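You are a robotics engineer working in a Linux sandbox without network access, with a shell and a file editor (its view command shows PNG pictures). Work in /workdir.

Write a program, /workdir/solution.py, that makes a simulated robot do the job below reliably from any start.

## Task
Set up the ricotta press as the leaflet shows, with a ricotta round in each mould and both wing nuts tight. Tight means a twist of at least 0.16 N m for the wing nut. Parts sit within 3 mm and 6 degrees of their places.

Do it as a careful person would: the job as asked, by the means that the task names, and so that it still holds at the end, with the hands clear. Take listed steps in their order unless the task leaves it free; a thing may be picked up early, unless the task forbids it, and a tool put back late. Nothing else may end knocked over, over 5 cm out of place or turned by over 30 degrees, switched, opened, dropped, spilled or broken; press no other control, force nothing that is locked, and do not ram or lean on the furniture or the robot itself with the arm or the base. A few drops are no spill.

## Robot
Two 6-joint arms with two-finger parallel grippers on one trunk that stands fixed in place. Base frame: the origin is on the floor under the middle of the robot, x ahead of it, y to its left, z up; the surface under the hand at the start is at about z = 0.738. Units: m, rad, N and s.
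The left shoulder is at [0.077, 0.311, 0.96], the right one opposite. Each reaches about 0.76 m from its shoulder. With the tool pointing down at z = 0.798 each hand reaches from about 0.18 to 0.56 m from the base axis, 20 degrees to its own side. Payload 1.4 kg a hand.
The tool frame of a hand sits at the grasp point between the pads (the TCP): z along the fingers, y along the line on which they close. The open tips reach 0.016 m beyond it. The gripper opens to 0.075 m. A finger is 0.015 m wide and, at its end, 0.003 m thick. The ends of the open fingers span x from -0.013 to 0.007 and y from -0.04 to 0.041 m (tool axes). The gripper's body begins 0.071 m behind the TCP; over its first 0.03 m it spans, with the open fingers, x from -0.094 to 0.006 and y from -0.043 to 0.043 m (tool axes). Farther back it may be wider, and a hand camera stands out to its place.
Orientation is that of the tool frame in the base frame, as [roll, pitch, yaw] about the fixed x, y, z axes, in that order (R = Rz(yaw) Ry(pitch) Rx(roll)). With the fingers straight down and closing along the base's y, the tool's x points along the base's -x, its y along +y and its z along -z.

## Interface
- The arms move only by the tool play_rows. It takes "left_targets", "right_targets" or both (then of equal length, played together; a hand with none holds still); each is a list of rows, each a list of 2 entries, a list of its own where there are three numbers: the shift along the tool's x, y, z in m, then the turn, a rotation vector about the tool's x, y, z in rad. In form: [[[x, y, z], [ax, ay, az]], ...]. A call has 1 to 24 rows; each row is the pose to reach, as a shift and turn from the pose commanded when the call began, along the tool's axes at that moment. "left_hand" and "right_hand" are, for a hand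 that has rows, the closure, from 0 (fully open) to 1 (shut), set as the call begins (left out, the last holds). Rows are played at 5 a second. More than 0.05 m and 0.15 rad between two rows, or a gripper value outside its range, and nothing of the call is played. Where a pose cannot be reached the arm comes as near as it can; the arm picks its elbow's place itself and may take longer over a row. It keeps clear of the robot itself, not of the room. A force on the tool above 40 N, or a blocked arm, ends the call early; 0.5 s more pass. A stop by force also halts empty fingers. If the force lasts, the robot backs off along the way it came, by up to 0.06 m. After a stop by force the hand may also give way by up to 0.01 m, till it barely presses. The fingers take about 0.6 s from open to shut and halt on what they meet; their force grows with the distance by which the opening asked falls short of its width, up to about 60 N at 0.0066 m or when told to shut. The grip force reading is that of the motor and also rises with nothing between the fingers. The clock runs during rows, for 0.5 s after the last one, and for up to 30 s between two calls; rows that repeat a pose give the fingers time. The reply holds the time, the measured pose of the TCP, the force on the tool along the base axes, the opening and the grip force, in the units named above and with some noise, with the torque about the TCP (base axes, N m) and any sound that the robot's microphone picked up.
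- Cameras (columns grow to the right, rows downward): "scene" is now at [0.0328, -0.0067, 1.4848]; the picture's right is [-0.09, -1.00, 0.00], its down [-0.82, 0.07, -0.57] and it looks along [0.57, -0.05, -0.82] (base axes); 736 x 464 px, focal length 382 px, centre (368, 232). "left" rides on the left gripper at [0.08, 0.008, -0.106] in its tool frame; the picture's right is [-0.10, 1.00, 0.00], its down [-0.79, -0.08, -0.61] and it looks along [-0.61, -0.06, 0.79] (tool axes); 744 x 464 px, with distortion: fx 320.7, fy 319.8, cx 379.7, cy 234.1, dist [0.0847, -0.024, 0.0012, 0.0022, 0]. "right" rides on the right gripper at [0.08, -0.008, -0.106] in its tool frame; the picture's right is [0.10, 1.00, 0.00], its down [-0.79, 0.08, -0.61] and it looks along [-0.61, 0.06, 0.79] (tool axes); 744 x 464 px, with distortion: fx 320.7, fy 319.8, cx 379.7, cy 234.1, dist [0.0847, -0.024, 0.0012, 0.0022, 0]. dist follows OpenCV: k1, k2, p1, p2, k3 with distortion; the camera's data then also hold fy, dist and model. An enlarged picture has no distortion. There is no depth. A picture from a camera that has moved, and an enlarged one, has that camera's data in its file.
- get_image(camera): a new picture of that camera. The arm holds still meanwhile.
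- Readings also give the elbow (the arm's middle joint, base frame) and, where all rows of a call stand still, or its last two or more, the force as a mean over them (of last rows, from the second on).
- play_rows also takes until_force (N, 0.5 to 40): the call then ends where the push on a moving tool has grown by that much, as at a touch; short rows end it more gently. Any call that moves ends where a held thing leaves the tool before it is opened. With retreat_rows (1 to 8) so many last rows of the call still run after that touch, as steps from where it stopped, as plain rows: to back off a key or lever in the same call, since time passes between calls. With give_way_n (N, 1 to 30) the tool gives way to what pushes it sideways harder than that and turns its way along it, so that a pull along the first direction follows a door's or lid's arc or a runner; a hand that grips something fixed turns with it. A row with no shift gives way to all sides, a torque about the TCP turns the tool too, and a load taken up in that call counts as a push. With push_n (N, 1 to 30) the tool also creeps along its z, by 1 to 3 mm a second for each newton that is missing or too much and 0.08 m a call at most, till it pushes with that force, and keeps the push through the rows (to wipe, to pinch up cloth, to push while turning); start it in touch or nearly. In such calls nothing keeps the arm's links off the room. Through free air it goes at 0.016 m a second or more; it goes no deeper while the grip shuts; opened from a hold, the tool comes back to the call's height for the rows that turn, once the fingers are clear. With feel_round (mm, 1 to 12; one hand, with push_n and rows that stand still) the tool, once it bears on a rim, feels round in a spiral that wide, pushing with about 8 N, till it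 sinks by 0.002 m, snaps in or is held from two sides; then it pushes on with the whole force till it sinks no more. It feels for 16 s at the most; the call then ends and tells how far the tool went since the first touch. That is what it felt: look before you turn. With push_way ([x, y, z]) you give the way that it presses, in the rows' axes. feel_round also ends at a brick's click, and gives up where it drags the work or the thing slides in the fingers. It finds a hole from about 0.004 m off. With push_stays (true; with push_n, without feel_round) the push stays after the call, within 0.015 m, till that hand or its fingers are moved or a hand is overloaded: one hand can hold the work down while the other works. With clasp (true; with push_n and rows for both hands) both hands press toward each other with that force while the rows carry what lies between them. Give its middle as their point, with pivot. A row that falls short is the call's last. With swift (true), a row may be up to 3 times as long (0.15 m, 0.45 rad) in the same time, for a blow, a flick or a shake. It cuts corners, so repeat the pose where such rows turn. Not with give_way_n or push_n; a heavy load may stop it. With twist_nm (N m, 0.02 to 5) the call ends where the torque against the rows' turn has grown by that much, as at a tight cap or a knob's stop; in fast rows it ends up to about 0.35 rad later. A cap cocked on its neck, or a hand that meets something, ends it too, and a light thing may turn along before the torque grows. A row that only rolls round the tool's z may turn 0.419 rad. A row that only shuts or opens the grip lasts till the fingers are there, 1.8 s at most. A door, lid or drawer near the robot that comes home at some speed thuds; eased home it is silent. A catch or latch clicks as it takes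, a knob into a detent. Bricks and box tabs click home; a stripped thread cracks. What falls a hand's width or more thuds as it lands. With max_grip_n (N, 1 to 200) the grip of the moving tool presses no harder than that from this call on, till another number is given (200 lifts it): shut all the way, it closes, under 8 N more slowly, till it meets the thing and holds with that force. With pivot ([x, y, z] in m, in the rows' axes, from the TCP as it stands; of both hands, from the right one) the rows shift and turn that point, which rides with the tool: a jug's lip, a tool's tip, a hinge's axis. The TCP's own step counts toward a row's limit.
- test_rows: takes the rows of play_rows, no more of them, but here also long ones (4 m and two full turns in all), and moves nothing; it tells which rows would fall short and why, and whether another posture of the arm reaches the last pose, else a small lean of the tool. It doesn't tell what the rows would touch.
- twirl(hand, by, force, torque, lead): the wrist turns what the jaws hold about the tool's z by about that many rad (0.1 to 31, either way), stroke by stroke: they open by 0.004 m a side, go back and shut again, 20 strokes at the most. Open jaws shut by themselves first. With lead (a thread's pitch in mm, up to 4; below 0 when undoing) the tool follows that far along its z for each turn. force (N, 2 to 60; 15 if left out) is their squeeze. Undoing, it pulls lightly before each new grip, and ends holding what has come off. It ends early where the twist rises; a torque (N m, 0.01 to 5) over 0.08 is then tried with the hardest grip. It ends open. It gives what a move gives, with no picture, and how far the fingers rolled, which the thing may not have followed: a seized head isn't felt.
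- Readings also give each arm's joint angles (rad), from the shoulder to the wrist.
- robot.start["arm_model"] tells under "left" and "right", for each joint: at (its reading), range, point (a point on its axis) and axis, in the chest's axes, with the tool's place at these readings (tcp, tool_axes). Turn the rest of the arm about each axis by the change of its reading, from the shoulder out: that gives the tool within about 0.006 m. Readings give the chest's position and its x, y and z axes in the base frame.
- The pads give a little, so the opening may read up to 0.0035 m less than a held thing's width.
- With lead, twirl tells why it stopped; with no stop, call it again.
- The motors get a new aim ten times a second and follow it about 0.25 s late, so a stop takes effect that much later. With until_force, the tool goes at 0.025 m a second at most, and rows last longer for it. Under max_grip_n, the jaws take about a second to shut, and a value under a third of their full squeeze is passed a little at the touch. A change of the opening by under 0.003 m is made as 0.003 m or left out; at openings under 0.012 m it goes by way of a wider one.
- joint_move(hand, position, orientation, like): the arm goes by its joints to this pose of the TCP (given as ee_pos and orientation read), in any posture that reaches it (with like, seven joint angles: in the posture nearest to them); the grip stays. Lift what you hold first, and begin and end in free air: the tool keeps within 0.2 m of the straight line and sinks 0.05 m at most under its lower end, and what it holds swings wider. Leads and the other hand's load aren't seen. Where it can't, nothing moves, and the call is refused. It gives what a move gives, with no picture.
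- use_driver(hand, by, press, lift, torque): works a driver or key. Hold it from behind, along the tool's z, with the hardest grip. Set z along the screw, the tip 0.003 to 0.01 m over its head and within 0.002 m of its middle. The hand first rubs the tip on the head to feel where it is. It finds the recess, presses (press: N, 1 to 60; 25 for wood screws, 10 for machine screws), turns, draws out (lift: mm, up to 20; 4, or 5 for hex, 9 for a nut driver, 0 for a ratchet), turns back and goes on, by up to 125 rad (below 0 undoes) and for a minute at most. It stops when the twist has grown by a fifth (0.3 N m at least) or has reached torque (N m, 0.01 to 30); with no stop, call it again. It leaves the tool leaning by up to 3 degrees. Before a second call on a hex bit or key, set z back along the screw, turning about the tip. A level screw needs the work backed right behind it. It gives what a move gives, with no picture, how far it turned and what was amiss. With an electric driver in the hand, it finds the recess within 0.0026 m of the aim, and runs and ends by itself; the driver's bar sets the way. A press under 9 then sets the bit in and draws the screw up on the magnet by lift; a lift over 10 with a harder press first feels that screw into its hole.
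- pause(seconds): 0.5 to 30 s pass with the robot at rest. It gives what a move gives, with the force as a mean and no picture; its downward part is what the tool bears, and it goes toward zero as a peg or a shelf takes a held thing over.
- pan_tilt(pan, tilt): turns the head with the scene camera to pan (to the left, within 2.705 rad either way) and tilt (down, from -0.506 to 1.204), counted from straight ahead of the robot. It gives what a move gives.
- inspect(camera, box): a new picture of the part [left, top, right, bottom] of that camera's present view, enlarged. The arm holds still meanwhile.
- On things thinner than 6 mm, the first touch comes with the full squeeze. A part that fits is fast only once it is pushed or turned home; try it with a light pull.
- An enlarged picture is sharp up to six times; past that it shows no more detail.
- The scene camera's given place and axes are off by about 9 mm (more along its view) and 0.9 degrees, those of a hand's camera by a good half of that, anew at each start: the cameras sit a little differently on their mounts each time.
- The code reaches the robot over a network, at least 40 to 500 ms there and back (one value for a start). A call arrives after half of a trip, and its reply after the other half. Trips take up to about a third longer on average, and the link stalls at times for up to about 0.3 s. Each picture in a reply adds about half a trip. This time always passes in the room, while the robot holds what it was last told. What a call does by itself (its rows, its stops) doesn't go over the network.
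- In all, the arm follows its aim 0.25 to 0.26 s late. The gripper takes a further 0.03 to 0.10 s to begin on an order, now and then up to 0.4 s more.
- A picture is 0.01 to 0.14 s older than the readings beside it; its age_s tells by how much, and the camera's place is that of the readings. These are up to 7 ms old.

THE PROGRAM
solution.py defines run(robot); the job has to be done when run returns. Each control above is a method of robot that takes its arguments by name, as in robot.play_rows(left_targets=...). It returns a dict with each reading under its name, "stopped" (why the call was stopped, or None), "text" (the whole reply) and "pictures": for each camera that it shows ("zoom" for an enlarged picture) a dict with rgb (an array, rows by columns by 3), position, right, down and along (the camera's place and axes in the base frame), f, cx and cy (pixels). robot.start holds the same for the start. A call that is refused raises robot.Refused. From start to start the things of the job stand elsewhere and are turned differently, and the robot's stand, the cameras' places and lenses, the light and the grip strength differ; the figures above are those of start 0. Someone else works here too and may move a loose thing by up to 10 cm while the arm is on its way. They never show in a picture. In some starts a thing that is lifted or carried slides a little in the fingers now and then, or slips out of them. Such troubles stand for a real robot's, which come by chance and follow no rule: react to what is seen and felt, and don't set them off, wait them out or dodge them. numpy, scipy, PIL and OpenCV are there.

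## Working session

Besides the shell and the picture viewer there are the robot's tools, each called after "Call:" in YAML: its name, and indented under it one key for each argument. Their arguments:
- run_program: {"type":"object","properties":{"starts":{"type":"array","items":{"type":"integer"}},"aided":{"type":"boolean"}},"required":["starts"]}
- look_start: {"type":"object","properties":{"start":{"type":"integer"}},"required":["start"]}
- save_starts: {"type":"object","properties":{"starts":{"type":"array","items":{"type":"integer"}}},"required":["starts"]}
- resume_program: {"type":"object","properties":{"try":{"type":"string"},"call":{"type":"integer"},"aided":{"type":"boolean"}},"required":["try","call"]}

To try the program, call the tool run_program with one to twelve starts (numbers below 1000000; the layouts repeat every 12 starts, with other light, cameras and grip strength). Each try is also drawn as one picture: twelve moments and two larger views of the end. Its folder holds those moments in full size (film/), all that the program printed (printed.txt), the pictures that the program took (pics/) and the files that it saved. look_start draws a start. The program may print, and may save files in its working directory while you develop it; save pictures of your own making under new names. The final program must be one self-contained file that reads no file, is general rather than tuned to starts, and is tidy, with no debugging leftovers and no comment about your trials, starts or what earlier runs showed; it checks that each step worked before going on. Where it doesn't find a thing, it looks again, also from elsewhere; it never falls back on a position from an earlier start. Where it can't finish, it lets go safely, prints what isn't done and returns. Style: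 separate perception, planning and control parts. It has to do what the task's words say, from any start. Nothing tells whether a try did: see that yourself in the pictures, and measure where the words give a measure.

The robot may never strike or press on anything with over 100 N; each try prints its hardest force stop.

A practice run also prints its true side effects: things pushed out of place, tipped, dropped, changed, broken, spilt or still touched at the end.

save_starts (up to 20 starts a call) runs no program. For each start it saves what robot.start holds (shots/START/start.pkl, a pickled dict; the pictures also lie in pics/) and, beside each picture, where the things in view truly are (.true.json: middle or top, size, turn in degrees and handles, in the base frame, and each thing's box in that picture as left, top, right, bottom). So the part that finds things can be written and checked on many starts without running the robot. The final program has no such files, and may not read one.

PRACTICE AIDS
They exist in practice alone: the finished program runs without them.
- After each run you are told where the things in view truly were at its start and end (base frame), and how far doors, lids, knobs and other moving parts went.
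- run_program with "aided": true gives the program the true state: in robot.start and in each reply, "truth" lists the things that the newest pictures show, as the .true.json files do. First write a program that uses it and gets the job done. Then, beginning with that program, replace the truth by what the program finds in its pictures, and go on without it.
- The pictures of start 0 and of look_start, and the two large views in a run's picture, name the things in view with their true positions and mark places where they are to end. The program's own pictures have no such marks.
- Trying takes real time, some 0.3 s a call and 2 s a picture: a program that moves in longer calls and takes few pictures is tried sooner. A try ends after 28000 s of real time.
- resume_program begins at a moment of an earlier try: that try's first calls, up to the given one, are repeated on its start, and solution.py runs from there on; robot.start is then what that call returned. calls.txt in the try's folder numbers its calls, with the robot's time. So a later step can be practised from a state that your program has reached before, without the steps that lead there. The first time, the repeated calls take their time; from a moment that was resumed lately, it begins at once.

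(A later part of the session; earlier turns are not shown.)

```bash
cd /workdir/dev && cat p1_geometry.py p2_arm.py
```

```text
import cv2
import numpy as np
from scipy.sparse.csgraph import dijkstra
from scipy.spatial import ConvexHull
from scipy.spatial.transform import Rotation

# ----------------------------------------------------------------------------
# Geometry.  Poses are 4 x 4 matrices; lengths are in metres, angles in radians.
# ----------------------------------------------------------------------------
MM = 0.001
DEG = np.pi / 180
UP = np.array([0.0, 0.0, 1.0])


def rigid(rotation=None, shift=(0, 0, 0)):
    pose = np.eye(4)
    if rotation is not None:
        pose[:3, :3] = rotation
    pose[:3, 3] = shift
    return pose


def shifted(x=0.0, y=0.0, z=0.0):
    return rigid(None, (x, y, z))


def turned(axis, angle):
    """A turn about the x (0), y (1) or z (2) axis."""
    i, j = (axis + 1) % 3, (axis + 2) % 3
    pose = np.eye(4)
    pose[i, i] = pose[j, j] = np.cos(angle)
    pose[j, i] = np.sin(angle)
    pose[i, j] = -pose[j, i]
    return pose


def upright(place, yaw=0.0):
    return shifted(*place) @ turned(2, yaw)


def inverse(pose):
    return rigid(pose[:3, :3].T, -pose[:3, :3].T @ pose[:3, 3])


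def apply(pose, points):
    return np.asarray(points, float) @ pose[:3, :3].T + pose[:3, 3]


def from_twist(twist):
    """The pose for six numbers: a shift, then a rotation vector."""
    return rigid(Rotation.from_rotvec(twist[3:]).as_matrix(), twist[:3])


def to_twist(pose):
    return np.concatenate([pose[:3, 3], Rotation.from_matrix(pose[:3, :3]).as_rotvec()])


def yaw_of(pose):
    return np.arctan2(pose[1, 0], pose[0, 0])


def lean_of(pose):
    return np.arccos(np.clip(pose[2, 2], -1, 1))


def wrapped(angle, period=2 * np.pi):
    return (angle + period / 2) % period - period / 2


def norm(vector):
    return float(np.linalg.norm(vector))


def between(start, goal, share):
    """The pose that lies this share of the way from start to goal."""
    return displaced(start, share * difference(goal, start))


def apart(start, goal):
    """The distance and the angle between two poses."""
    twist = to_twist(inverse(start) @ goal)
    return norm(twist[:3]), norm(twist[3:])


def difference(goal, start):
    """The shift and the turn, along the bench's axes, that lead from start to goal."""
    turn = Rotation.from_matrix(goal[:3, :3] @ start[:3, :3].T).as_rotvec()
    return np.concatenate([goal[:3, 3] - start[:3, 3], turn])


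def displaced(pose, by):
    return rigid(Rotation.from_rotvec(by[3:]).as_matrix() @ pose[:3, :3], pose[:3, 3] + by[:3])


def shaken(pose, size=1.0):
    """A dying shake about a pose."""
    way = size * np.array([MM, MM, MM, 0.002, 0.002, 0.002])
    return [displaced(pose, swing * way) for swing in (6, -5, 4, -3, 2, -1.2, 0)]


def spiralled(pose, radius):
    """A dying spiral about a pose, with a tremble up and down."""
    steps = np.arange(22)
    radii = radius * np.minimum(np.minimum((steps + 2) / 5, (22 - steps) / 17), 1)
    return [rigid(None, r * level(0.86 * k) + (-1) ** k * 0.004 * UP) @ pose for k, r in zip(steps, radii)] + [pose]


def wagged(pose, centre, drop):
    """One slow wag to both sides about the vertical through centre, while sinking by drop."""
    return [shifted(z=-drop * share) @ swung(pose, centre, 1.6 * DEG * np.sin(2 * np.pi * share))
            for share in np.arange(1, 13) / 12]


def poses_along(waypoints, step, turn_step, eased=False):
    poses = []
    for start, goal in zip(waypoints, waypoints[1:]):
        distance, angle = apart(start, goal)
        count = int(max(distance / step, angle / turn_step) * (1.5 if eased else 1)) + 1
        shares = np.arange(1, count + 1) / count
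        poses += [between(start, goal, share) for share in (shares ** 2 * (3 - 2 * shares) if eased else shares)]
    return poses


def swung(pose, centre, angle):
    """The pose turned about the vertical through centre."""
    return rigid(None, centre) @ turned(2, angle) @ rigid(None, -np.asarray(centre)) @ pose


def raised(pose, height):
    return shifted(z=height) @ pose


def grid(xs, ys, zs):
    return np.stack(np.meshgrid(xs, ys, zs), axis=-1).reshape(-1, 3)


def level(angle):
    return np.array([np.cos(angle), np.sin(angle), 0.0])


class Tube:
    """A solid cylinder along z, with an optional bore."""

    def __init__(self, radius, low, high, bore=0.0, x=0.0):
        self.radius, self.low, self.high, self.bore, self.x = radius, low, high, bore, x

    def depth_along(self, points, rays):
        """The share of each ray (point + t * ray, t in 0..1) that runs inside."""
        px, py, dx, dy = points[:, 0] - self.x, points[:, 1], rays[:, 0], rays[:, 1]
        dz = np.where(np.abs(rays[:, 2]) < 1e-9, 1e-9, rays[:, 2])
        ta, tb = (self.low - points[:, 2]) / dz, (self.high - points[:, 2]) / dz
        first, last = np.maximum(np.minimum(ta, tb), 0), np.minimum(np.maximum(ta, tb), 1)
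        a, b = dx * dx + dy * dy + 1e-14, px * dx + py * dy

        def within(radius):
            root = np.sqrt(np.maximum(b * b - a * (px * px + py * py - radius ** 2), 0))
            return np.maximum(np.minimum((root - b) / a, last) - np.maximum((-root - b) / a, first), 0)

        return within(self.radius) - (within(self.bore) if self.bore else 0)

    def distance(self, points):
        out = np.hypot(points[:, 0] - self.x, points[:, 1]) - self.radius
        over = np.maximum(self.low - points[:, 2], points[:, 2] - self.high)
        return np.minimum(np.maximum(out, over), 0) + np.hypot(np.maximum(out, 0), np.maximum(over, 0))


class Convex:
    """A solid bounded by planes: normal . p <= offset."""

    def __init__(self, normals, offsets):
        lengths = np.linalg.norm(normals, axis=1)
        self.normals = np.asarray(normals, float) / lengths[:, None]
        self.offsets = np.asarray(offsets, float) / lengths

    def depth_along(self, points, rays):
        slack, rate = self.offsets - points @ self.normals.T, rays @ self.normals.T
        t = slack / np.where(np.abs(rate) < 1e-12, 1e-12, rate)
        first = np.where(rate <= -1e-12, t, 0).max(axis=1, initial=0)
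        last = np.where(rate > -1e-12, t, 1).min(axis=1, initial=1)
        return np.maximum(last - first, 0)

    def distance(self, points):
        beyond = points @ self.normals.T - self.offsets
        return np.minimum(beyond.max(axis=1), 0) + np.linalg.norm(np.maximum(beyond, 0), axis=1)


def block(low, high):
    return Convex(np.vstack([np.eye(3), -np.eye(3)]), np.concatenate([high, -np.asarray(low, float)]))


class Shape:
    """The edges by which a thing is seen, and the solids by which it hides or blocks.

    circles: (x, z, radius), level; walls: (x, radius, low, high), upright
    cylinders whose silhouettes show; lines: polylines of corner points.
    """

    def __init__(self, circles=(), walls=(), lines=(), solids=()):
        self.circles, self.walls, self.solids = circles, walls, solids
        self.segments = [(np.array(a, float), np.array(b, float))
                         for line in lines for a, b in zip(line, line[1:])]
        self.points = self.outline(UP, 6 * MM)[0]

    def outline(self, eye, step):
        """Points and unit tangents along the edges, as seen from eye."""
        points, tangents, segments = [], [], list(self.segments)
        for x, z, radius in self.circles:
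            angles = np.linspace(0, 2 * np.pi, max(12, int(2 * np.pi * radius / step)), endpoint=False)
            cos, sin, zero = np.cos(angles), np.sin(angles), 0 * angles
            points.append(np.column_stack([x + radius * cos, radius * sin, zero + z]))
            tangents.append(np.column_stack([-sin, cos, zero]))
        for x, radius, low, high in self.walls:
            away = np.hypot(eye[0] - x, eye[1])
            if away > 1.5 * radius:
                for sign in (-1, 1):
                    angle = np.arctan2(eye[1], eye[0] - x) + sign * np.arccos(radius / away)
                    foot = np.array([x + radius * np.cos(angle), radius * np.sin(angle), 0])
                    segments.append((foot + low * UP, foot + high * UP))
        for a, b in segments:
            count = max(1, int(norm(b - a) / step))
            points.append(a + np.outer((np.arange(count) + 0.5) / count, b - a))
            tangents.append(np.tile((b - a) / norm(b - a), (count, 1)))
        if not points:
            return np.zeros((0, 3)), np.zeros((0, 3))
        return np.vstack(points), np.vstack(tangents)


class Body:
    """A shape at a pose."""

    def __init__(self, shape, pose, kind=None):
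        self.shape, self.pose, self.kind = shape, pose, kind

    @property
    def place(self):
        return self.pose[:3, 3]

    @property
    def points(self):
        return apply(self.pose, self.shape.points)

    def at(self, pose):
        return Body(self.shape, pose, self.kind)

    def hides(self, points, eye):
        back = inverse(self.pose)
        local = apply(back, points)
        rays = apply(back, eye) - local
        lengths = np.linalg.norm(rays, axis=1)
        hidden = np.zeros(len(points), bool)
        for solid in self.shape.solids:
            hidden |= solid.depth_along(local, rays) * lengths > 0.5 * MM
        return hidden

    def distance(self, points):
        local = apply(inverse(self.pose), points)
        return np.min([solid.distance(local) for solid in self.shape.solids], axis=0)

# ----------------------------------------------------------------------------
# The robot: kinematics and the room that a hand takes up
# ----------------------------------------------------------------------------
SIDES = {"left": 1, "right": -1}
UPPER_ARM, FOREARM, FOREARM_BEND = 0.264, np.hypot(0.245, 0.06), np.arctan2(0.06, 0.245)
SHOULDER_OUT, WRIST_DROP, WRIST_IN_TOOL = 0.02, 0.074, np.array([-0.044, 0.0, -0.1663])
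JOINT_LOW = np.array([-2.583, -1.536, 0.035, -1.536, 0.035, -2.059])
JOINT_HIGH = np.array([1.2, 2.059, 3.054, 1.536, 3.107, 2.059])
FINGERS_DOWN = turned(1, np.pi)
FULL_OPENING = 0.075
TIP_REACH = 0.016
PAD = np.array([0.0, 0.0, 0.010])


def shoulder_of(side):
    return np.array([0.06, 0.3 * SIDES[side], 0.96])


def bearing(side, place):
    """The direction of a place as seen from an arm's shoulder."""
    away = np.asarray(place)[:2] - shoulder_of(side)[:2]
    return np.arctan2(away[1], away[0])


def tool_pose(place, heading, tilt):
    """Fingers down, then tilted to point along heading; the camera trails behind."""
    return upright(place, heading) @ turned(1, -tilt) @ FINGERS_DOWN


def heading_of(tool):
    return np.arctan2(-tool[0, 1], tool[1, 1])


def tilt_of(tool):
    return np.arctan2(-tool[2, 0], -tool[2, 2])


def reach_margin(side, tool):
    """How far a tool pose is from the arm's limits, in radians; below 0 it is out of reach."""
    wrist = apply(tool, WRIST_IN_TOOL) - shoulder_of(side)
    swing = np.arctan2(wrist[1], wrist[0])
    hand = turned(2, -swing) @ tool @ FINGERS_DOWN
    pitch, roll = np.arctan2(hand[0, 2], hand[2, 2]), np.arctan2(hand[1, 0], hand[1, 1])
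    sway = -np.arcsin(np.clip(hand[1, 2], -1, 1))
    out = np.hypot(wrist[0], wrist[1]) - SHOULDER_OUT + WRIST_DROP * np.sin(pitch)
    up = wrist[2] + WRIST_DROP * np.cos(pitch)
    span = np.hypot(out, up)
    slack = (UPPER_ARM + FOREARM - span - 0.004) * 10
    if slack < 0 or span < 0.2:
        return min(slack, -0.01)
    lift = np.pi / 2 - np.arctan2(up, out) - np.arccos(
        (UPPER_ARM ** 2 + span ** 2 - FOREARM ** 2) / (2 * UPPER_ARM * span))
    forearm = FOREARM_BEND - np.arctan2(up - UPPER_ARM * np.cos(lift), out - UPPER_ARM * np.sin(lift))
    sign = SIDES[side]
    joints = np.array([-sign * swing, lift, np.pi / 2 + forearm - lift, np.pi / 2 + pitch - forearm,
                       np.pi / 2 + sign * sway, sign * roll])
    return float(min(slack, (joints - JOINT_LOW).min(), (JOINT_HIGH - joints).min()))


def finger_section(z):
    """A finger at height z of the tool frame: its back edge (x) and its thickness."""
    return (np.interp(z, [-0.058, -0.045, -0.02, 0.002, 0.016], [-0.094, -0.062, -0.037, -0.017, -0.005]),
            np.interp(z, [-0.052, -0.0114, 0.016], [0.024, 0.0077, 0.003]))


def hand_points(opening):
    """Points on the hulls of a gripper's body, camera and fingers, in the tool frame."""
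    points = [grid(np.linspace(-0.094, 0.006, 9), np.linspace(-0.043, 0.043, 8), [-0.071, -0.1]),
              grid(np.linspace(-0.08, -0.008, 4), np.linspace(-0.036, 0.036, 4), [-0.13, -0.16, -0.2]),
              grid(np.linspace(0.0, 0.07, 7), [-0.012, 0.012], [-0.116]),
              grid([0.068, 0.086, 0.104], [-0.024, -0.008, 0.008, 0.024], [-0.098, -0.13])]
    for z in np.linspace(-0.07, TIP_REACH, 10):
        back = np.interp(z, [-0.058, -0.02, 0.002, 0.016], [-0.094, -0.048, -0.02, -0.005])
        across = opening / 2 + np.array([0, finger_section(z)[1]])
        points.append(grid(np.linspace(back, 0.006, int((0.006 - back) / 0.011) + 2), [*across, *-across], [z]))
    return np.vstack(points)
```

```bash
cd /workdir/dev && cat p3_fit.py p4_shapes.py
```

```text
# ----------------------------------------------------------------------------
# Perception: fitting shapes to the edges in pictures
# ----------------------------------------------------------------------------
class View:
    """An undistorted picture with its camera.  The pose's axes are right, down, along."""

    def __init__(self, picture):
        self.rgb = np.asarray(picture["rgb"])[:, :, :3]
        self.focal = float(picture["f"])
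        self.centre = np.array([picture["cx"], picture["cy"]], float)
        self.size = np.array(self.rgb.shape[1::-1])
        axes = np.column_stack([picture["right"], picture["down"], picture["along"]])
        self.pose = rigid(Rotation.from_matrix(axes).as_matrix(), picture["position"])
        self.screens = []
        self._slopes = None

    @property
    def eye(self):
        return self.pose[:3, 3]

    @property
    def slopes(self):
        """Colour gradients along columns and rows, with the exposure evened out."""
        if self._slopes is None:
            image = self.rgb.astype(np.float32)
            image = cv2.GaussianBlur(22 * np.sqrt(image * (100 / (image.mean() + 1)) + 12), (0, 0), 0.9)
            self._slopes = [cv2.Sobel(image, -1, *order, ksize=3) / 8 for order in ((1, 0), (0, 1))]
        return self._slopes

    def project(self, points):
        local = apply(inverse(self.pose), points)
        return self.centre + self.focal * local[..., :2] / np.maximum(local[..., 2:], 1e-3)

    def shows(self, pixels, border=2):
        return np.all((pixels > border) & (pixels < self.size - 1 - border), axis=-1)

    def on_level(self, pixels, height):
        """Where the rays through these pixels meet a level plane."""
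        flat = (np.atleast_2d(pixels) - self.centre) / self.focal
        rays = np.column_stack([flat, np.ones(len(flat))]) @ self.pose[:3, :3].T
        return self.eye + rays * ((height - self.eye[2]) / rays[:, 2:])

    def from_above(self, middle, half, cell=MM):
        """A square around middle as seen from straight above, true to scale on that level."""
        count = int(2 * half / cell)
        centre = (count - 1) / 2
        corners = np.array([[0, 0], [count, 0], [count, count], [0, count]], np.float32)
        points = np.asarray(middle) + np.column_stack([(centre - corners[:, ::-1]) * cell, np.zeros(4)])
        warp = cv2.getPerspectiveTransform(self.project(points).astype(np.float32), corners)
        return View({"rgb": cv2.warpPerspective(self.rgb, warp, (count, count), borderMode=cv2.BORDER_REPLICATE),
                     "f": 1 / cell, "cx": centre, "cy": centre, "position": middle + UP,
                     "right": [0, -1, 0], "down": [-1, 0, 0], "along": [0, 0, -1]})

    def outline(self, bodies, others=(), spacing=7, border=2):
        """The visible edge points of the bodies, their pixels and their normals in the picture."""
        points, tangents = [], []
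        for body in bodies:
            eye = apply(inverse(body.pose), self.eye)
            p, t = body.shape.outline(eye, spacing * norm(eye) / self.focal)
            points.append(apply(body.pose, p))
            tangents.append(t @ body.pose[:3, :3].T)
        points, tangents = np.vstack(points), np.vstack(tangents)
        keep = self.shows(self.project(points), border)
        for body in [*bodies, *others, *self.screens]:
            keep[keep] = ~body.hides(points[keep], self.eye)
        points, tangents = points[keep], tangents[keep]
        pixels = self.project(points)
        along = self.project(points + 1e-4 * tangents) - pixels
        along /= np.linalg.norm(along, axis=1, keepdims=True) + 1e-12
        return points, pixels, np.column_stack([-along[:, 1], along[:, 0]])

    def edges_across(self, pixels, normals, reach):
        """Offsets and strengths (0..1) of the edges met along each normal."""
        steps = np.arange(-reach - 1, reach + 2, dtype=np.float32)
        nx, ny = normals[:, :1].astype(np.float32), normals[:, 1:].astype(np.float32)
        x, y = pixels[:, :1].astype(np.float32) + steps * nx, pixels[:, 1:].astype(np.float32) + steps * ny
        gx, gy = (sum(cv2.remap(slope, x - k * ny, y + k * nx, cv2.INTER_LINEAR) for k in (-2, 0, 2)) / 3
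                  for slope in self.slopes)
        across = np.linalg.norm(gx * nx[..., None] + gy * ny[..., None], axis=2)
        along = np.linalg.norm(gy * nx[..., None] - gx * ny[..., None], axis=2)
        before, here, after = across[:, :-2], across[:, 1:-1], across[:, 2:]
        peak = (here > before) & (here >= after)
        offsets = steps[1:-1] + peak * 0.5 * (before - after) / np.minimum(before - 2 * here + after, -1e-6)
        contrast = np.maximum(here - 1.5 * along[:, 1:-1] - 0.7, 0)
        return offsets, peak * contrast / (contrast + 3.5)

    def support_for(self, body, others, least_seen=0.0):
        """How much better than by chance the body's outline lies on edges: on all its sides, and in sum."""
        _, pixels, normals = self.outline([body], others, 3)
        if len(pixels) < max(30, least_seen * len(self.outline([body], spacing=3, border=-1000)[0])):
            return 0.0, -np.inf
        once = np.unique(np.round(pixels / 3), axis=0, return_index=True)[1]
        pixels, normals = pixels[once], normals[once]
        shifts = np.array([[0, 0], [7, 7], [7, -7], [-7, 7], [-7, -7]])
        offsets, strengths = self.edges_across((pixels + shifts[:, None]).reshape(-1, 2), np.tile(normals, (5, 1)), 3)
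        support = (strengths * np.exp(-0.25 * offsets ** 2)).max(axis=1).reshape(5, -1)
        support = support[0] - 0.5 * support[1:].mean(axis=0)
        order = np.argsort(np.arctan2(*(pixels - pixels.mean(axis=0)).T))
        sides = np.sort([side.mean() for side in np.array_split(support[order], 8)])
        return float(np.average(sides, weights=np.arange(8, 0, -1))), float(np.sum(support - 0.25))

    def colour_of(self, body):
        """The logarithm of the colour within the body's outline."""
        mask = np.zeros(self.rgb.shape[:2], np.uint8)
        cv2.fillConvexPoly(mask, cv2.convexHull(self.outline([body], border=-1000)[1].astype(np.int32)), 1)
        return np.log(np.percentile(self.rgb[mask > 0], 75, axis=0) + 10) if mask.any() else np.zeros(3)

    def edge_maps(self, shrink, ignored=(), bins=12):
        """Coarse maps of the edge strength, one for each direction of the normal."""
        gx, gy = self.slopes
        xx, yy, xy = (cv2.GaussianBlur(m.sum(axis=2), (0, 0), 1.0) for m in (gx * gx, gy * gy, gx * gy))
        contrast = np.maximum(np.sqrt(np.hypot(xx - yy, 2 * xy)) - 1.0, 0)
        strength, direction = contrast / (contrast + 4), 0.5 * np.arctan2(2 * xy, xx - yy)
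        for pixel in self.outline(ignored, spacing=2)[1] if ignored else ():
            cv2.circle(strength, tuple(np.round(pixel).astype(int)), 3, 0, -1)
        maps = []
        for k in range(bins):
            match = strength * np.exp(-0.5 * (wrapped(direction - k * np.pi / bins, np.pi) / 0.2) ** 2)
            match = cv2.resize(match.astype(np.float32), None, fx=1 / shrink, fy=1 / shrink,
                               interpolation=cv2.INTER_AREA)
            maps.append(cv2.GaussianBlur(match, (0, 0), 0.7))
        return maps


class Fit:
    """A rigid motion that lays bodies onto their edges; score is their mean support, 0..1."""

    def __init__(self, motion, score=0.0, count=0, cost=0.0):
        self.motion, self.score, self.count, self.cost = motion, score, count, cost

    @property
    def merit(self):
        return self.score - 0.002 * self.cost


def pixel_rates(view, points, frame):
    """How each point's pixel moves with the six numbers of a twist in frame: (n, 2, 6)."""
    local = apply(inverse(view.pose), points)
    axes = (view.pose[:3, :3].T @ frame[:3, :3]).T
    arms = (points - frame[:3, 3]) @ view.pose[:3, :3]
    moves = np.stack([np.broadcast_to(a, arms.shape) for a in axes] + [np.cross(a, arms) for a in axes], axis=2)
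    depth = local[:, 2, None, None]
    return view.focal * (moves[:, :2] - moves[:, 2:] * local[:, :2, None] / depth) / depth


def refine(views, bodies, frame, spread, others=(), twist=np.zeros(6), blurs=(6, 3, 1.5, 1)):
    """Move the bodies as one until their outline lies on the pictures' edges.

    The motion is a twist in frame; spread is what is expected of its six numbers.
    """
    twist, spread = np.array(twist, float), np.asarray(spread, float)
    for blur in blurs:
        motion = frame @ from_twist(twist) @ inverse(frame)
        moved = [body.at(motion @ body.pose) for body in bodies]
        rates, offsets, strengths = [], [], []
        for view in views:
            points, pixels, normals = view.outline(moved, others)
            if len(points):
                rates.append(np.einsum("ni,nij->nj", normals, pixel_rates(view, points, motion @ frame)))
                found = view.edges_across(pixels, normals, int(2.5 * blur) + 2)
                offsets.append(found[0])
                strengths.append(found[1])
        if sum(map(len, rates)) < 10:
            return Fit(motion)
        rates, offsets, strengths = np.vstack(rates) * spread, np.vstack(offsets), np.vstack(strengths)
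        trust = min(1.0, 60 / len(rates)) / (0.25 + 0.1 * blur ** 2)
        step = np.zeros(6)
        for _ in range(6):
            support = strengths * np.exp(-0.5 * ((offsets - (rates @ step)[:, None]) / blur) ** 2)
            shares = support ** 2 / ((support ** 2).sum(axis=1, keepdims=True) + 0.03)
            step = np.linalg.solve(trust * rates.T @ (rates * shares.sum(axis=1)[:, None]) + np.eye(6),
                                   trust * rates.T @ (shares * offsets).sum(axis=1) - twist / spread)
        twist = to_twist(from_twist(twist) @ from_twist(step * spread))
    return Fit(frame @ from_twist(twist) @ inverse(frame), float(support.max(axis=1).mean()), len(rates),
               float(np.sum((twist / spread) ** 2)))


def correlate(maps, pixels, normals, shrink, reach):
    """The mean edge support of an outline for every shift of up to reach cells."""
    bins = np.round(np.arctan2(normals[:, 1], normals[:, 0]) * len(maps) / np.pi).astype(int) % len(maps)
    cells = np.round((pixels + 0.5) / shrink - 0.5).astype(int)
    padded = {k: cv2.copyMakeBorder(maps[k], *[reach + 1] * 4, cv2.BORDER_CONSTANT) for k in set(bins)}
    total = np.zeros((2 * reach + 1,) * 2, np.float32)
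    for (x, y), k in zip(cells + 1, bins):
        total += padded[k][y:y + 2 * reach + 1, x:x + 2 * reach + 1]
    return total / max(len(bins), 1)


def peaks_of(scores, count):
    rows, columns = np.nonzero(scores >= cv2.dilate(scores, np.ones((5, 5), np.uint8)))
    order = np.argsort(-scores[rows, columns])[:count]
    return [(float(scores[r, c]), np.array([c, r], float)) for r, c in zip(rows[order], columns[order])]


def search(views, bodies, frame, spread, others=(), turns=(0.0,), tries=5):
    """Like refine, for a rough guess: first slide the outline over the first picture."""
    view, spread, shrink = views[0], np.asarray(spread, float), 3
    maps, seeds = view.edge_maps(shrink), []
    for turn in turns:
        start = np.array([0, 0, 0, 0, 0, turn])
        motion = frame @ from_twist(start) @ inverse(frame)
        points, pixels, normals = view.outline([body.at(motion @ body.pose) for body in bodies], others)
        if len(points) < 10:
            continue
        rate = pixel_rates(view, points, frame).mean(axis=0) * spread
        scatter = rate @ rate.T + np.eye(2)
        reach = int(min(3.5 * np.sqrt(scatter.diagonal().max()), 300) / shrink) + 1
        for score, cell in peaks_of(correlate(maps, pixels, normals, shrink, reach), tries):
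            unlikely = rate.T @ np.linalg.solve(scatter, (cell - reach) * shrink)
            seeds.append((score * np.exp(-0.02 * unlikely @ unlikely), start + unlikely * spread))
    seeds.sort(key=lambda seed: -seed[0])
    fits = [refine(views, bodies, frame, spread, others, twist) for _, twist in seeds[:tries]]
    fits += [refine(views, bodies, frame, spread, others, blurs=wider + (6, 3, 1.5, 1)) for wider in ((), (15, 10))]
    most = max(fit.count for fit in fits)

    def merit(fit):
        return fit.merit * min(1.0, 1.3 * fit.count / max(most, 1))

    best = max(fits, key=merit)
    twist = to_twist(inverse(frame) @ best.motion @ frame)
    return max(best, refine(views, bodies, frame, spread, others, twist, (10, 6, 3, 1.5, 1)), key=merit)


def sweep(view, shapes, height, middle, half, yaws, count, shrink=2):
    """Likely places of an upright shape in a square, judged by its level edges at one height."""
    top = view.from_above(middle + height * UP, half)
    maps, reach, found = top.edge_maps(shrink), int(half / MM / shrink), []
    for shape in shapes:
        points, tangents = shape.outline(UP, 4 * MM)
        flat = (np.abs(points[:, 2] - height) < 2 * MM) & (np.abs(tangents[:, 2]) < 0.5)
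        for yaw in yaws:
            pose = upright(middle, yaw)
            normals = (tangents[flat] @ pose[:3, :3].T)[:, :2] * [-1, 1]
            scores = correlate(maps, top.project(apply(pose, points[flat])), normals, shrink, reach)
            for score, cell in peaks_of(scores, count):
                place = middle + np.append((reach - cell[::-1]) * shrink * MM, 0)
                found.append((score, Body(shape, upright(place, yaw))))
    best = []
    for _, body in sorted(found, key=lambda entry: -entry[0]):
        if len(best) < count and all(norm(body.place - other.place) > 8 * MM for other in best):
            best.append(body)
    return best

# ----------------------------------------------------------------------------
# Perception: the shapes of the parts.  Sizes are in millimetres at scale 1.
# ----------------------------------------------------------------------------
RING_X, RING_TOP, ROD_X, ROD_TOP = 40.0, 35.5, 100.0, 174.6
HEIGHT = {"mould": 60.0, "round": 44.0, "follower": 50.0, "bar": 16.0, "spacer": 20.0, "nut": 12.0}
WIDTH = {"mould": 58.0, "round": 48.6, "follower": 22.0, "bar": 32.0, "spacer": 20.0, "nut": 18.0, "rod": 7.8}
TRAY_FLOOR, TRAY_RIM = 4 * MM, 12 * MM


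def rectangle(x, y, z):
    return [(x, y, z), (-x, y, z), (-x, -y, z), (x, -y, z), (x, y, z)]


def scaled_shape(scale, circles=(), walls=(), lines=(), tubes=(), blocks=()):
    k = scale * MM
    return Shape(k * np.array(circles), k * np.array(walls), [k * np.array(line) for line in lines],
                 [Tube(*(k * np.array(tube))) for tube in tubes] + [block(*(k * np.array(b))) for b in blocks])


def part_shapes(scale):
    ends = (-1, 1)
    rings = [(29, 29.4), (29, 33.6), (33.8, 30), (33.8, 33.1), (35.5, 30.8), (35.5, 32.2)]
    wing = [(8.5, 12.3), (18, 21.5), (22.5, 16.6), (9, 5)]
    return {
        "press": scaled_shape(
            scale, [(e * RING_X, z, r) for e in ends for z, r in rings],
            lines=[[(e * x, y, 34.85) for x, y in ((12, b), (a, b), (a, -b), (12, -b))]
                   for e in ends for a, b in ((83.4, 51.9), (81.5, 49.3))],
            tubes=[(32.5, 0, 34.9, 30.6, e * RING_X) for e in ends], blocks=[((-120, -68, 0), (120, 68, 26))]),
        "rod": scaled_shape(
            scale, [(0, 0, 3.12)], [(0, 3.9, -24, -1.5)], tubes=[(3.8, -ROD_TOP, -1.2)]),
        "mould": scaled_shape(
            scale, [(0, 1.1, 29), (0, 59.15, 29), (0, 60, 28.1), (0, 60, 26.65), (0, 59.1, 25.8)],
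            [(0, 29, 3, 57)], tubes=[(28.85, 0, 59, 25.95)]),
        "round": scaled_shape(
            scale, [(0, 2.85, 24.3), (0, 41.05, 24.3), (0, 44, 21.8)], [(0, 24.3, 4, 40)],
            tubes=[(24, 0, 40.9), (21.4, 0, 43.7)]),
        "follower": scaled_shape(
            scale, [(0, 1.0, 25.2), (0, 7.7, 25.2), (0, 9, 24.1), (0, 49, 11), (0, 50, 10.05)],
            [(0, 11, 12, 48), (0, 25.2, 1, 8)], tubes=[(25.05, 0, 7.6), (10.9, 0, 48.9)]),
        "bar": scaled_shape(
            scale, [(e * ROD_X, 16, 4.75) for e in ends],
            lines=[rectangle(116, 15.9, 0.2), rectangle(116, 15.9, 16)]
            + [[(x, y, 0), (x, y, 16)] for x in (-116, 116) for y in (-15.9, 15.9)],
            blocks=[((-115.9, -15.8, 0.3), (115.9, 15.8, 15.9))]),
        "spacer": scaled_shape(
            scale, [(0, 0.7, 10), (0, 18.95, 10), (0, 20, 9), (0, 20, 5.5), (0, 18.95, 4.5)], [(0, 10, 1, 19)],
            tubes=[(9.9, 0, 18.85, 4.6), (8.8, 0, 19.8, 5.7)]),
        "nut": scaled_shape(
            scale, [(0, 0.65, 9), (0, 11.15, 9), (0, 12, 8.2), (0, 12, 5.15), (0, 11.15, 4.35)], [(0, 9, 1.5, 10.5)],
            lines=[[(e * x, y, z) for x, z in wing] for e in ends for y in (-1.7, 1.7)]
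            + [[(e * x, -1.6, z), (e * x, 1.6, z)] for e in ends for x, z in wing[1:3]],
            tubes=[(8.9, 0.8, 11.05, 4.45), (8, 0, 11.8, 5.3)],
            blocks=[((e * 15 - 4.5, -1.55, 13), (e * 15 + 4.5, 1.55, 15.5)) for e in ends]),
    }


def tray_shape(x, y):
    """A tray of this half length and half width: its floor, then its rim."""
    rims = [block([-x, at, 0], [x, at + 0.008, TRAY_RIM]) for at in (-y, y - 0.008)]
    rims += [block([at, -y, 0], [at + 0.008, y, TRAY_RIM]) for at in (-x, x - 0.008)]
    return Shape(solids=[block([-x, -y, 0], [x, y, TRAY_FLOOR]), *rims])


def finger_shape(opening):
    """Both fingers as the hand's camera sees them, in the tool frame."""
    edges = [[(6.3, 3.36, 13), (6.39, 7.65, -11.4), (6.56, 15.27, -30)], [(7, 0.2, 14.72), (7, 1.8, 14.72)],
             [(4, 0, 15.7), (-4.66, 0, 15.7), (-17.25, 0, 1.92), (-36.98, 1.38, -20)]]
    return Shape(lines=[[(x * MM, sign * (opening / 2 + y * MM), z * MM) for x, y, z in edge]
                        for sign in (-1, 1) for edge in edges])


def finger_screen(opening):
    """Solids a little larger than the fingers and the gripper's body: what they hide."""
    solids = [block([-0.094, -0.06, -0.1], [0.008, 0.06, -0.068])]
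    for sign in (-1, 1):
        for heights in ((0.0168, 0.002, -0.0114), (-0.0114, -0.045, -0.068)):
            corners = []
            for z in heights:
                back, thick = finger_section(z)
                corners.append(grid([back - MM, 0.0078], sign * (opening / 2 + np.array([-0.5 * MM, thick + MM])), [z]))
            planes = ConvexHull(np.vstack(corners)).equations
            solids.append(Convex(planes[:, :3], -planes[:, 3]))
    return Shape(solids=solids)
```

```bash
cd /workdir/dev && cat p5_bench.py p6_eye.py
```

```text
# ----------------------------------------------------------------------------
# Perception: what is where on the bench
# ----------------------------------------------------------------------------
ENDS = (-1, 1)
SEAT_X = {"mould": RING_X, "round": RING_X, "follower": RING_X, "bar": 0.0, "spacer": ROD_X, "nut": ROD_X}
SEAT_Z = {"mould": 26.3, "round": 30.0, "follower": 74.0, "bar": 124.0, "spacer": 140.0, "nut": 160.0}
THREAD_PITCH = 1.3
WORK_AREA = np.array([[0.22, -0.62], [0.76, 0.62]])
TABLE_GUESS = 0.741


class Trouble(Exception):
    """A step has not gone as it should."""


class Bench:
    """The press, the parts and the trays, in the frame that the scene camera gives."""

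    def __init__(self):
        self.table, self.scale, self.scale_doubt = TABLE_GUESS, 1.0, 0.025
        self.shapes = part_shapes(self.scale)
        self.press, self.trays, self.loose, self.seated = None, [], [], {}
        self.free_spots = []

    def size(self, millimetres):
        return millimetres * MM * self.scale

    def body(self, kind, pose):
        return Body(self.shapes[kind], pose, kind)

    def rod(self, end):
        return self.body("rod", self.press.pose @ shifted(end * self.size(ROD_X), 0, self.size(ROD_TOP)))

    def seat(self, kind, end):
        return self.press.pose @ shifted(end * self.size(SEAT_X[kind]), 0, self.size(SEAT_Z[kind]))

    def mouth(self, kind, end):
        """The place where the foot of a part enters its seat."""
        if kind in ("round", "follower"):
            return self.seated["mould", end].place + self.size(HEIGHT["mould"]) * UP
        return apply(self.press.pose, self.size(np.array([end * SEAT_X[kind], 0, RING_TOP if kind == "mould" else ROD_TOP])))

    def assembly(self):
        return [self.press, *map(self.rod, ENDS), *self.seated.values()] if self.press else []

    def everything(self):
        return [*self.assembly(), *self.loose, *self.trays]

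    def move_press(self, pose):
        motion = pose @ inverse(self.press.pose)
        for body in (self.press, *self.seated.values()):
            body.pose = motion @ body.pose

    def turn_nut(self, end, angle):
        """Note that a nut has turned, and so run along its thread."""
        nut = self.seated["nut", end]
        rise = max(self.size(THREAD_PITCH) * angle / (2 * np.pi), self.seat("nut", end)[2, 3] - nut.place[2])
        nut.pose = raised(nut.pose @ turned(2, angle), rise)

    def rescale(self, scale, eye):
        """Take the parts to be of another size, and so at another distance from the scene camera."""
        factor, self.scale, self.shapes = scale / self.scale, scale, part_shapes(scale)
        self.table, self.scale_doubt = eye[2] + factor * (self.table - eye[2]), 0.005
        self.free_spots = [eye + factor * (spot - eye) for spot in self.free_spots]
        for body in (self.press, *self.seated.values(), *self.loose, *self.trays):
            body.pose = rigid(body.pose[:3, :3], eye + factor * (body.place - eye))
            body.shape = self.shapes.get(body.kind, body.shape)

    def open_seats(self, kind):
        return [end for end in ([0] if kind == "bar" else ENDS) if (kind, end) not in self.seated]

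    def middle(self, part):
        return apply(part.pose, self.size(HEIGHT[part.kind]) / 2 * UP)

    def floor_at(self, place):
        """The height of the table, a tray or the press's base, whichever is under place."""
        point = np.array([[*place[:2], self.table + 2 * MM]])
        if self.press.distance(point)[0] <= 0:
            return self.table + self.size(SEAT_Z["mould"])
        return self.table + TRAY_FLOOR * any(tray.distance(point)[0] <= 0 for tray in self.trays)

    def resting(self, part, place):
        """The part, turned as it is, with its middle over place and its lowest edge on the floor."""
        drop = part.points[:, 2].min() - self.floor_at(place)
        return part.at(shifted(*(place - self.middle(part))[:2], -drop) @ part.pose)

    def landed(self, part, view):
        """The part moved along the line of sight to where it rests on the press, a tray or the table."""
        middle = self.middle(part)
        for floor in self.table + np.array([self.size(SEAT_Z["mould"]), TRAY_FLOOR, 0]):
            place = view.on_level(view.project(middle), floor + middle[2] - part.points[:, 2].min())[0]
            if self.floor_at(place) > floor - MM:
                break
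        return self.resting(part, place)

    def is_on_press(self, part):
        return self.floor_at(self.middle(part)) > self.table + TRAY_RIM

    def missing(self, kind):
        return len(self.open_seats(kind)) - sum(part.kind == kind for part in self.loose)


class Camera:
    """Takes enlarged pictures of given points."""

    def __init__(self, link, name, picture):
        self.link, self.name, self.wide = link, name, View(picture)
        self.distortion = picture["dist"][:2] if "dist" in picture else (0.0, 0.0)

    def pixels(self, local):
        flat = np.clip(local[:, :2] / np.maximum(local[:, 2:], 0.02), -1.2, 1.2)
        squared = np.sum(flat ** 2, axis=1, keepdims=True)
        return self.wide.centre + self.wide.focal * flat * (
            1 + self.distortion[0] * squared + self.distortion[1] * squared ** 2)

    def enlarge(self, local):
        """A picture that takes in these points, given in the camera's own frame."""
        size = self.wide.size
        pixels = np.clip(self.pixels(local), 0, size)
        low, high = pixels.min(axis=0), pixels.max(axis=0)
        half = size / 2 * np.clip(np.max((high - low) / size), 0.2, 1.0)
        middle = np.clip((low + high) / 2, half, size - half)
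        box = [float(edge) for edge in (*(middle - half), *(middle + half))]
        return View(self.link.call("inspect", camera=self.name, box=box)["pictures"]["zoom"])


def box_around(bodies, margin):
    """Corner points of the room that the bodies' edges take up, with a margin."""
    corners = []
    for body in bodies:
        points = body.shape.points
        corners.append(apply(body.pose, grid(*zip(points.min(axis=0) - margin, points.max(axis=0) + margin))))
    return np.vstack(corners)


def tile(middle, half):
    return middle + grid([-half, half], [-half, half], [0, 0.05])


class Surveyor:
    """Finds the press and the trays with the scene camera."""

    def __init__(self, link, bench, pan, tilt):
        self.bench = bench
        link.call("pan_tilt", pan=pan, tilt=tilt)
        self.camera = Camera(link, "scene", link.call("get_image", camera="scene")["pictures"]["scene"])
        self.eye = self.camera.wide.eye

    def view_of(self, points):
        return self.camera.enlarge(apply(inverse(self.camera.wide.pose), points))

    def find_press(self, scales):
        """Sweep the middle of the table for the drip tray; its size in the picture gives the scale."""
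        bench, found = self.bench, []
        for y in (0.0, 0.2, -0.2):
            middle = np.array([0.48, y, bench.table])
            view, shapes = self.view_of(tile(middle, 0.27)), {part_shapes(s)["press"]: s for s in scales}
            for body in sweep(view, shapes, bench.size(34.5), middle, 0.3, np.arange(0, 180, 5) * DEG, 3, shrink=3):
                fit = refine([view], [body], body.pose, [0.02, 0.02, 0.03, 0.01, 0.01, 0.05])
                found.append((fit.score, shapes[body.shape], fit.motion @ body.pose))
            score, scale, pose = max(found, key=lambda entry: entry[0])
            if score > 0.42:
                factor = (self.eye[2] - bench.table) / (self.eye[2] - pose[2, 3])
                return upright(self.eye + factor * (pose[:3, 3] - self.eye), yaw_of(pose)), scale * factor
        return None

    def survey_press(self):
        """Find the press; tells whether it is seen."""
        bench = self.bench
        found = not bench.seated and self.find_press([bench.scale] if bench.press else np.linspace(0.9, 1.1, 6))
        if found:
            pose, scale = found
            if not bench.press:
                bench.scale, bench.shapes = scale, part_shapes(scale)
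            bench.press = bench.body("press", pose)
        return bool(found or bench.press and self.follow_press())

    def follow_press(self):
        """Find the press again, with what is on it, near where it was."""
        bench = self.bench
        for spread, turns in ((0.008, [0]), (0.05, np.arange(-60, 61, 4) * DEG)):
            view = self.view_of(box_around(bench.assembly(), 0.02 + 2 * spread))
            fit = search([view], bench.assembly(), bench.press.pose,
                         [spread, spread, 0.004, 0.01, 0.01, 5 * spread], turns=turns)
            if fit.score > 0.36:
                pose = fit.motion @ bench.press.pose
                place = view.on_level(view.project(pose[:3, 3]), bench.table)[0]
                bench.move_press(upright(place, yaw_of(pose)))
                return True
        return False

    def survey_trays(self):
        """The trays are the large blue patches."""
        bench = self.bench
        middle = np.array([0.5, 0.0, bench.table + TRAY_RIM])
        view = self.view_of(grid(*WORK_AREA.T, [bench.table]))
        top = view.from_above(middle, 0.66, cell=2 * MM)
        red, _, blue = cv2.GaussianBlur(top.rgb.astype(np.float32), (0, 0), 1).transpose(2, 0, 1)
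        blueness = (blue - red) / (blue + red + 10)
        middle_rows = blueness[len(blue) * 2 // 5:len(blue) * 3 // 5]
        mask = np.uint8(blueness > np.percentile(middle_rows, 92) - 0.1)
        mask = cv2.morphologyEx(mask, cv2.MORPH_OPEN, np.ones((3, 3)))
        bench.trays, beside = [], np.ones_like(mask)
        for contour in cv2.findContours(mask, cv2.RETR_EXTERNAL, cv2.CHAIN_APPROX_SIMPLE)[0]:
            box = cv2.boxPoints(cv2.minAreaRect(contour))
            corners = top.on_level(box, middle[2])
            long, wide = sorted((corners[1] - corners[0], corners[2] - corners[1]), key=norm, reverse=True)
            if 0.2 < norm(long) < 0.45 and 0.09 < norm(wide) < 0.3:
                pose = upright([*corners.mean(axis=0)[:2], bench.table], np.arctan2(long[1], long[0]))
                bench.trays.append(Body(tray_shape(norm(long) / 2, norm(wide) / 2), pose, "tray"))
                cv2.fillConvexPoly(beside, box.astype(np.int32), 0)
        bench.free_spots = self.find_free_spots(top, mask > beside, beside)

    @staticmethod
    def find_free_spots(top, bare_tray, beside):
        """Places in the view from above with nothing but bare tray, or bare table near a tray, around them."""
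        def inset(mask):
            return cv2.distanceTransform(np.uint8(mask), cv2.DIST_L2, 3) / top.focal

        away = inset(beside)
        around = (away > 0.01) & (away < 0.06)
        if not around.any():
            return []
        colour = np.log(cv2.blur(top.rgb.astype(np.float32), (5, 5)) + 10)
        table = np.linalg.norm(colour - np.median(colour[around], axis=0), axis=2) < 0.45
        free = (inset(table & (away > 0)) > 0.045) & (away < 0.1) | (inset(bare_tray) > 0.036)
        return top.on_level(10 * np.argwhere(free[::10, ::10])[:, ::-1], top.eye[2] - 1)


class PartFinder:
    """Finds loose parts in the pictures that view_of takes: first roughly in tiles, then close up."""

    EDGE_HEIGHT = {"mould": 60, "round": 43, "bar": 16, "follower": 8, "spacer": 20, "nut": 12}
    LEAST_SCORE = {"mould": 0.36, "round": 0.36, "bar": 0.4, "follower": 0.3, "spacer": 0.39, "nut": 0.28}
    LEANS = {"mould": (0, 15, 90, 180), "round": (0, 15, 90), "bar": (0, 15), "follower": (0, 20, 105),
             "spacer": (0, 90), "nut": (0, 20)}

    def __init__(self, bench, view_of, middles, half, colours):
        self.bench, self.view_of, self.half, self.colours = bench, view_of, half, colours
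        self.tiles = [(view_of(tile(middle, half)), middle) for middle in middles]

    def find(self, kind, number, fallen=False):
        """Add up to so many parts of a kind to the bench's loose ones."""
        bench, tried, found = self.bench, [], []
        guess = self.guess_fallen if fallen else self.guess_standing
        guesses = [each for view, middle in self.tiles if number > 0 for each in guess(view, middle, kind)]
        for _, place in sorted(guesses, key=lambda entry: -entry[0]):
            if len(tried) < number + 4 and (fallen or len(found) < number) and self.is_vacant(place, tried):
                score, part, colour = self.identify(kind, place)
                tried.append(part)
                if score > self.LEAST_SCORE[kind] and self.is_vacant(bench.middle(part), [each for _, each in found]):
                    found.append((score, part))
                    self.colours.setdefault(kind, colour)
        bench.loose += [part for _, part in sorted(found, key=lambda entry: -entry[0])[:number]]

    def is_vacant(self, place, more=()):
        return all(body.distance(place[None])[0] > 0.004 for body in [*self.bench.assembly(), *self.bench.loose, *more])

    def fitted(self, view, part, blurs):
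        """The part laid onto the picture's edges and then on the floor; with its score and the evidence for it."""
        bench, others = self.bench, [*self.bench.assembly(), *self.bench.loose]
        lean = 1e-4 + 0.03 * np.sin(lean_of(part.pose)) + 0.24 * abs(np.sin(2 * lean_of(part.pose)))
        fit = refine([view], [part], rigid(None, bench.middle(part)), [0.004, 0.004, 0.003, lean, lean, 0.15],
                     others, blurs=blurs)
        part = part.at(fit.motion @ part.pose)
        score, evidence = view.support_for(part, others, 0.4)
        if part.kind in self.colours and part.kind != "nut":
            score -= 0.6 * max(norm(view.colour_of(part) - self.colours[part.kind]) - 0.45, 0)
        return score, evidence, bench.landed(part, view)

    def guess_standing(self, view, middle, kind):
        bench, guesses = self.bench, []
        yaws = np.arange(0, 180, 3) * DEG if kind == "bar" else [0]
        height = bench.size(self.EDGE_HEIGHT[kind])
        for body in sweep(view, [bench.shapes[kind]], height, middle, self.half + 0.01, yaws, 8):
            for yaw in np.arange(0, 180, 15) * DEG if kind == "nut" else [0]:
                part = bench.body(kind, body.pose @ turned(2, yaw))
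                if self.is_vacant(bench.middle(part)):
                    guesses.append((self.fitted(view, part, (2, 1.5, 1.2))[0], bench.middle(part)))
        return guesses

    def guess_fallen(self, view, middle, kind):
        maps = view.edge_maps(2, ignored=[*self.bench.assembly(), *self.bench.loose])
        seeds = [seed for place in middle + self.half * grid([-0.58, 0, 0.58], [-0.5, 0, 0.5], [0])
                 for seed in self.seeds(view, maps, kind, place, 0.36 * self.half)[:4]]
        fits = [self.fitted(view, part, (3, 2, 1.5, 1.2)) for part in seeds]
        return [(score, self.bench.middle(part)) for score, _, part in fits]

    def seeds(self, view, maps, kind, place, radius):
        """A part in all the ways that it may rest, each at its likeliest spot near place; the likeliest first."""
        bench, seeds = self.bench, []
        reach = int(radius * view.focal / norm(place - view.eye) / 2)
        for lean in self.LEANS[kind]:
            step = 4 if kind == "bar" else 15 if kind == "nut" or 45 < lean < 135 else 60 if lean % 180 else 360
            for yaw in np.arange(0, 360, step) * DEG:
                part = bench.resting(bench.body(kind, turned(2, yaw) @ turned(0, lean * DEG)), place)
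                middle, (_, pixels, normals) = bench.middle(part), view.outline([part], spacing=4)
                if len(pixels) > 20:
                    score, cell = peaks_of(correlate(maps, pixels, normals, 2, reach), 1)[0]
                    spot = view.on_level(view.project(middle) + 2 * (cell - reach), middle[2])[0]
                    seeds.append((score, part.at(rigid(None, spot - middle) @ part.pose)))
        return [bench.landed(part, view) for _, part in sorted(seeds, key=lambda seed: -seed[0])]

    def identify(self, kind, place):
        """How well a part of this kind is seen close up at place, and how it rests there."""
        half = 0.13 if kind == "bar" else 0.05
        view = self.view_of(place + grid([-half, half], [-half, half], [0]))
        seeds = self.seeds(view, view.edge_maps(2), kind, place, 0.015)
        standing = [part for part in seeds if lean_of(part.pose) < 0.01]
        fits = [self.fitted(view, part, (4, 2, 1.5, 1.2)) for part in standing[:3] + seeds[:8]]
        score, _, part = max(fits, key=lambda fit: fit[1] * (1.25 if lean_of(fit[2].pose) < 0.01 else 1))
        return score, part, view.colour_of(part)
# ----------------------------------------------------------------------------
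# Perception: the camera on a hand
# ----------------------------------------------------------------------------
class Eye:
    """Tells where a hand is among the things on the bench, and how it holds a part."""

    def __init__(self, hand, bench, picture):
        self.hand, self.bench = hand, bench
        self.camera = Camera(hand.link, hand.side, picture)
        self.mount = inverse(hand.reading) @ self.camera.wide.pose
        self.correction, self.calibrated = np.eye(4), False

    def pose_for(self, tool):
        return tool @ self.correction @ self.mount

    def in_hand(self):
        return [self.hand.carried()] if self.hand.held else []

    def would_see(self, tool, place):
        local = apply(inverse(self.pose_for(tool)), [place])
        return 0 < local[0, 2] < 0.35 and self.camera.wide.shows(self.camera.pixels(local), 10)[0]

    def view_of(self, points):
        hand = self.hand
        view = self.camera.enlarge(apply(inverse(self.pose_for(hand.pose)), points))
        view.pose = hand.pose @ self.correction @ inverse(hand.reading) @ view.pose
        view.screens = [Body(finger_screen(hand.opening), hand.pose)]
        return view

    def calibrate(self):
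        """Find how the camera sits on its mount from the picture of the open fingers."""
        tool = self.hand.pose
        fingers = Body(finger_shape(self.hand.opening), tool)
        view = self.view_of(apply(tool, grid([0.007], [-0.055, 0.055], [0.03, -0.025])))
        view.screens, fits = [], []
        for depth in (-0.014, 0.0, 0.014):
            guess = rigid(None, depth * view.pose[:3, 2])
            rough = search([view], [fingers.at(guess @ tool)], view.pose, [0.003, 0.003, 0.008, 0.007, 0.007, 0.007])
            fits.append(refine([view], [fingers], view.pose, [0.003, 0.003, 0.009, 0.007, 0.007, 0.007],
                               twist=to_twist(inverse(view.pose) @ rough.motion @ guess @ view.pose),
                               blurs=(6, 4, 3, 2, 1.5, 1)))
        fit = max(fits, key=lambda each: each.merit)
        if fit.score > 0.6:
            self.correction, self.calibrated = inverse(tool) @ inverse(fit.motion) @ tool @ self.correction, True

    def locate(self, view, bodies, least=0.3):
        """Correct the hand's pose so that these bodies appear where the picture has them."""
        hand = self.hand
        frame = rigid(None, hand.place)
        others = [body for body in self.bench.everything() if body.kind not in ("rod", "tray") and body not in bodies]
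        spread = np.repeat(hand.doubt + [MM, 0.3 * DEG], 3)
        turns = np.array([0, -1, 1] if spread[5] > 0.03 else [0]) * spread[5]
        fit = search([view], bodies, frame, spread, others + self.in_hand(), turns)
        if fit.score < least or fit.count < 25:
            return False
        self.shift(view, inverse(fit.motion))
        hand.doubt = np.minimum(hand.doubt, [1.5 * MM, 0.7 * DEG])
        return True

    def shift(self, view, motion):
        self.hand.seen_at(motion @ self.hand.pose)
        view.pose = motion @ view.pose
        view.screens = [body.at(motion @ body.pose) for body in view.screens]

    def pinpoint(self, view, body, spread, others=(), lean=0.004):
        """Where a body is that may have slid and turned by about spread and tipped by lean; and how well it fits."""
        turn = spread / 0.03 if body.kind == "bar" else spread / 0.01 if body.kind == "nut" else lean
        rise = 0.1 * MM if body.kind == "rod" else 0.6 * MM + 0.03 * lean
        fit = search([view], [body], rigid(None, body.points.mean(axis=0)),
                     [spread, spread, rise, lean, lean, turn], [*others, *self.in_hand()])
        return fit.motion @ body.pose, fit.score

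    def find_again(self, view, part):
        """Correct the pose of a loose part, which need not stand straight; tells whether it is there."""
        others = [body for body in [*self.bench.assembly(), *self.bench.loose] if body is not part]
        pose, score = self.pinpoint(view, part, 0.005, others, lean=0.12)
        if lean_of(part.pose) < 8 * DEG:
            straight, as_good = self.pinpoint(view, part.at(upright(part.place, yaw_of(part.pose))), 0.005, others)
            if as_good > score - 0.08 or lean_of(pose) < 4 * DEG:
                pose, score = upright(straight[:3, 3], yaw_of(straight)), as_good
        if score > 0.35:
            part.pose = pose
        return score > 0.35

    def centre_on(self, rod):
        """Correct the hand's place so that the top of this rod appears exactly where it is seen."""
        view = self.view_of(box_around([rod], 0.012))
        pose, score = self.pinpoint(view, rod, 1.2 * MM, self.bench.seated.values())
        if score > 0.45:
            self.shift(view, rigid(None, rod.place - pose[:3, 3]))

    def judge_seat(self, part):
        """Whether a part, given at its seat, is "seated", "askew" or "absent"; its pose is corrected."""
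        view = self.view_of(box_around([part, part.at(raised(part.pose, 0.015))], 0.01))
        others = [body for body in self.bench.assembly() if body is not part]
        turn = {"nut": 0.1, "bar": 0.006}.get(part.kind, 1e-4)
        turns = np.arange(0, 180, 15) * DEG if part.kind == "nut" else [0]
        fits = []
        for guess in (part.at(part.pose @ turned(2, angle)) for angle in turns):
            fit = refine([view], [guess], guess.pose, [0.5 * MM, 0.5 * MM, 0.1 * MM, 0.001, 0.001, turn], others)
            fits.append((fit.score, fit.motion @ guess.pose))
        score, pose = max(fits, key=lambda entry: entry[0])
        part.pose = upright([*pose[:2, 3], part.place[2]], yaw_of(pose))
        free = search([view], [part], part.pose, [0.003, 0.003, 0.005, 0.08, 0.08, 3 * turn], others)
        loose = part.at(free.motion @ part.pose)
        if free.score > score + 0.06 and np.abs(loose.points - part.points).max() > 0.0065:
            part.pose = loose.pose
            return "askew" if view.support_for(part, others)[0] > 0.3 else "absent"
        return "seated" if max(view.support_for(each, others)[0] for each in (part, loose)) > 0.2 else "absent"

    def weigh_up_grasp(self, view, spread):
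        """Correct how the held part lies in the fingers and tell how well it is seen there."""
        hand = self.hand
        part, frame = hand.carried(), hand.pose @ shifted(*PAD) @ turned(0, np.pi / 2)
        others = [body for body in self.bench.everything() if body.kind != "tray"]
        fit = search([view], [part], frame, spread * np.array([1, 1, 0.4, 10, 10, 25]), others)
        slid = search([view], [part], frame, [0.005, 0.005, MM, 0.03, 0.03, 0.2], others, np.arange(-24, 25, 6) * DEG)
        if slid.merit * min(1.0, 1.2 * slid.count / max(fit.count, 1)) > fit.score + 0.04:
            fit = slid
        if fit.score > 0.3:
            hand.grasp = inverse(hand.pose) @ fit.motion @ part.pose
        return fit.score
```

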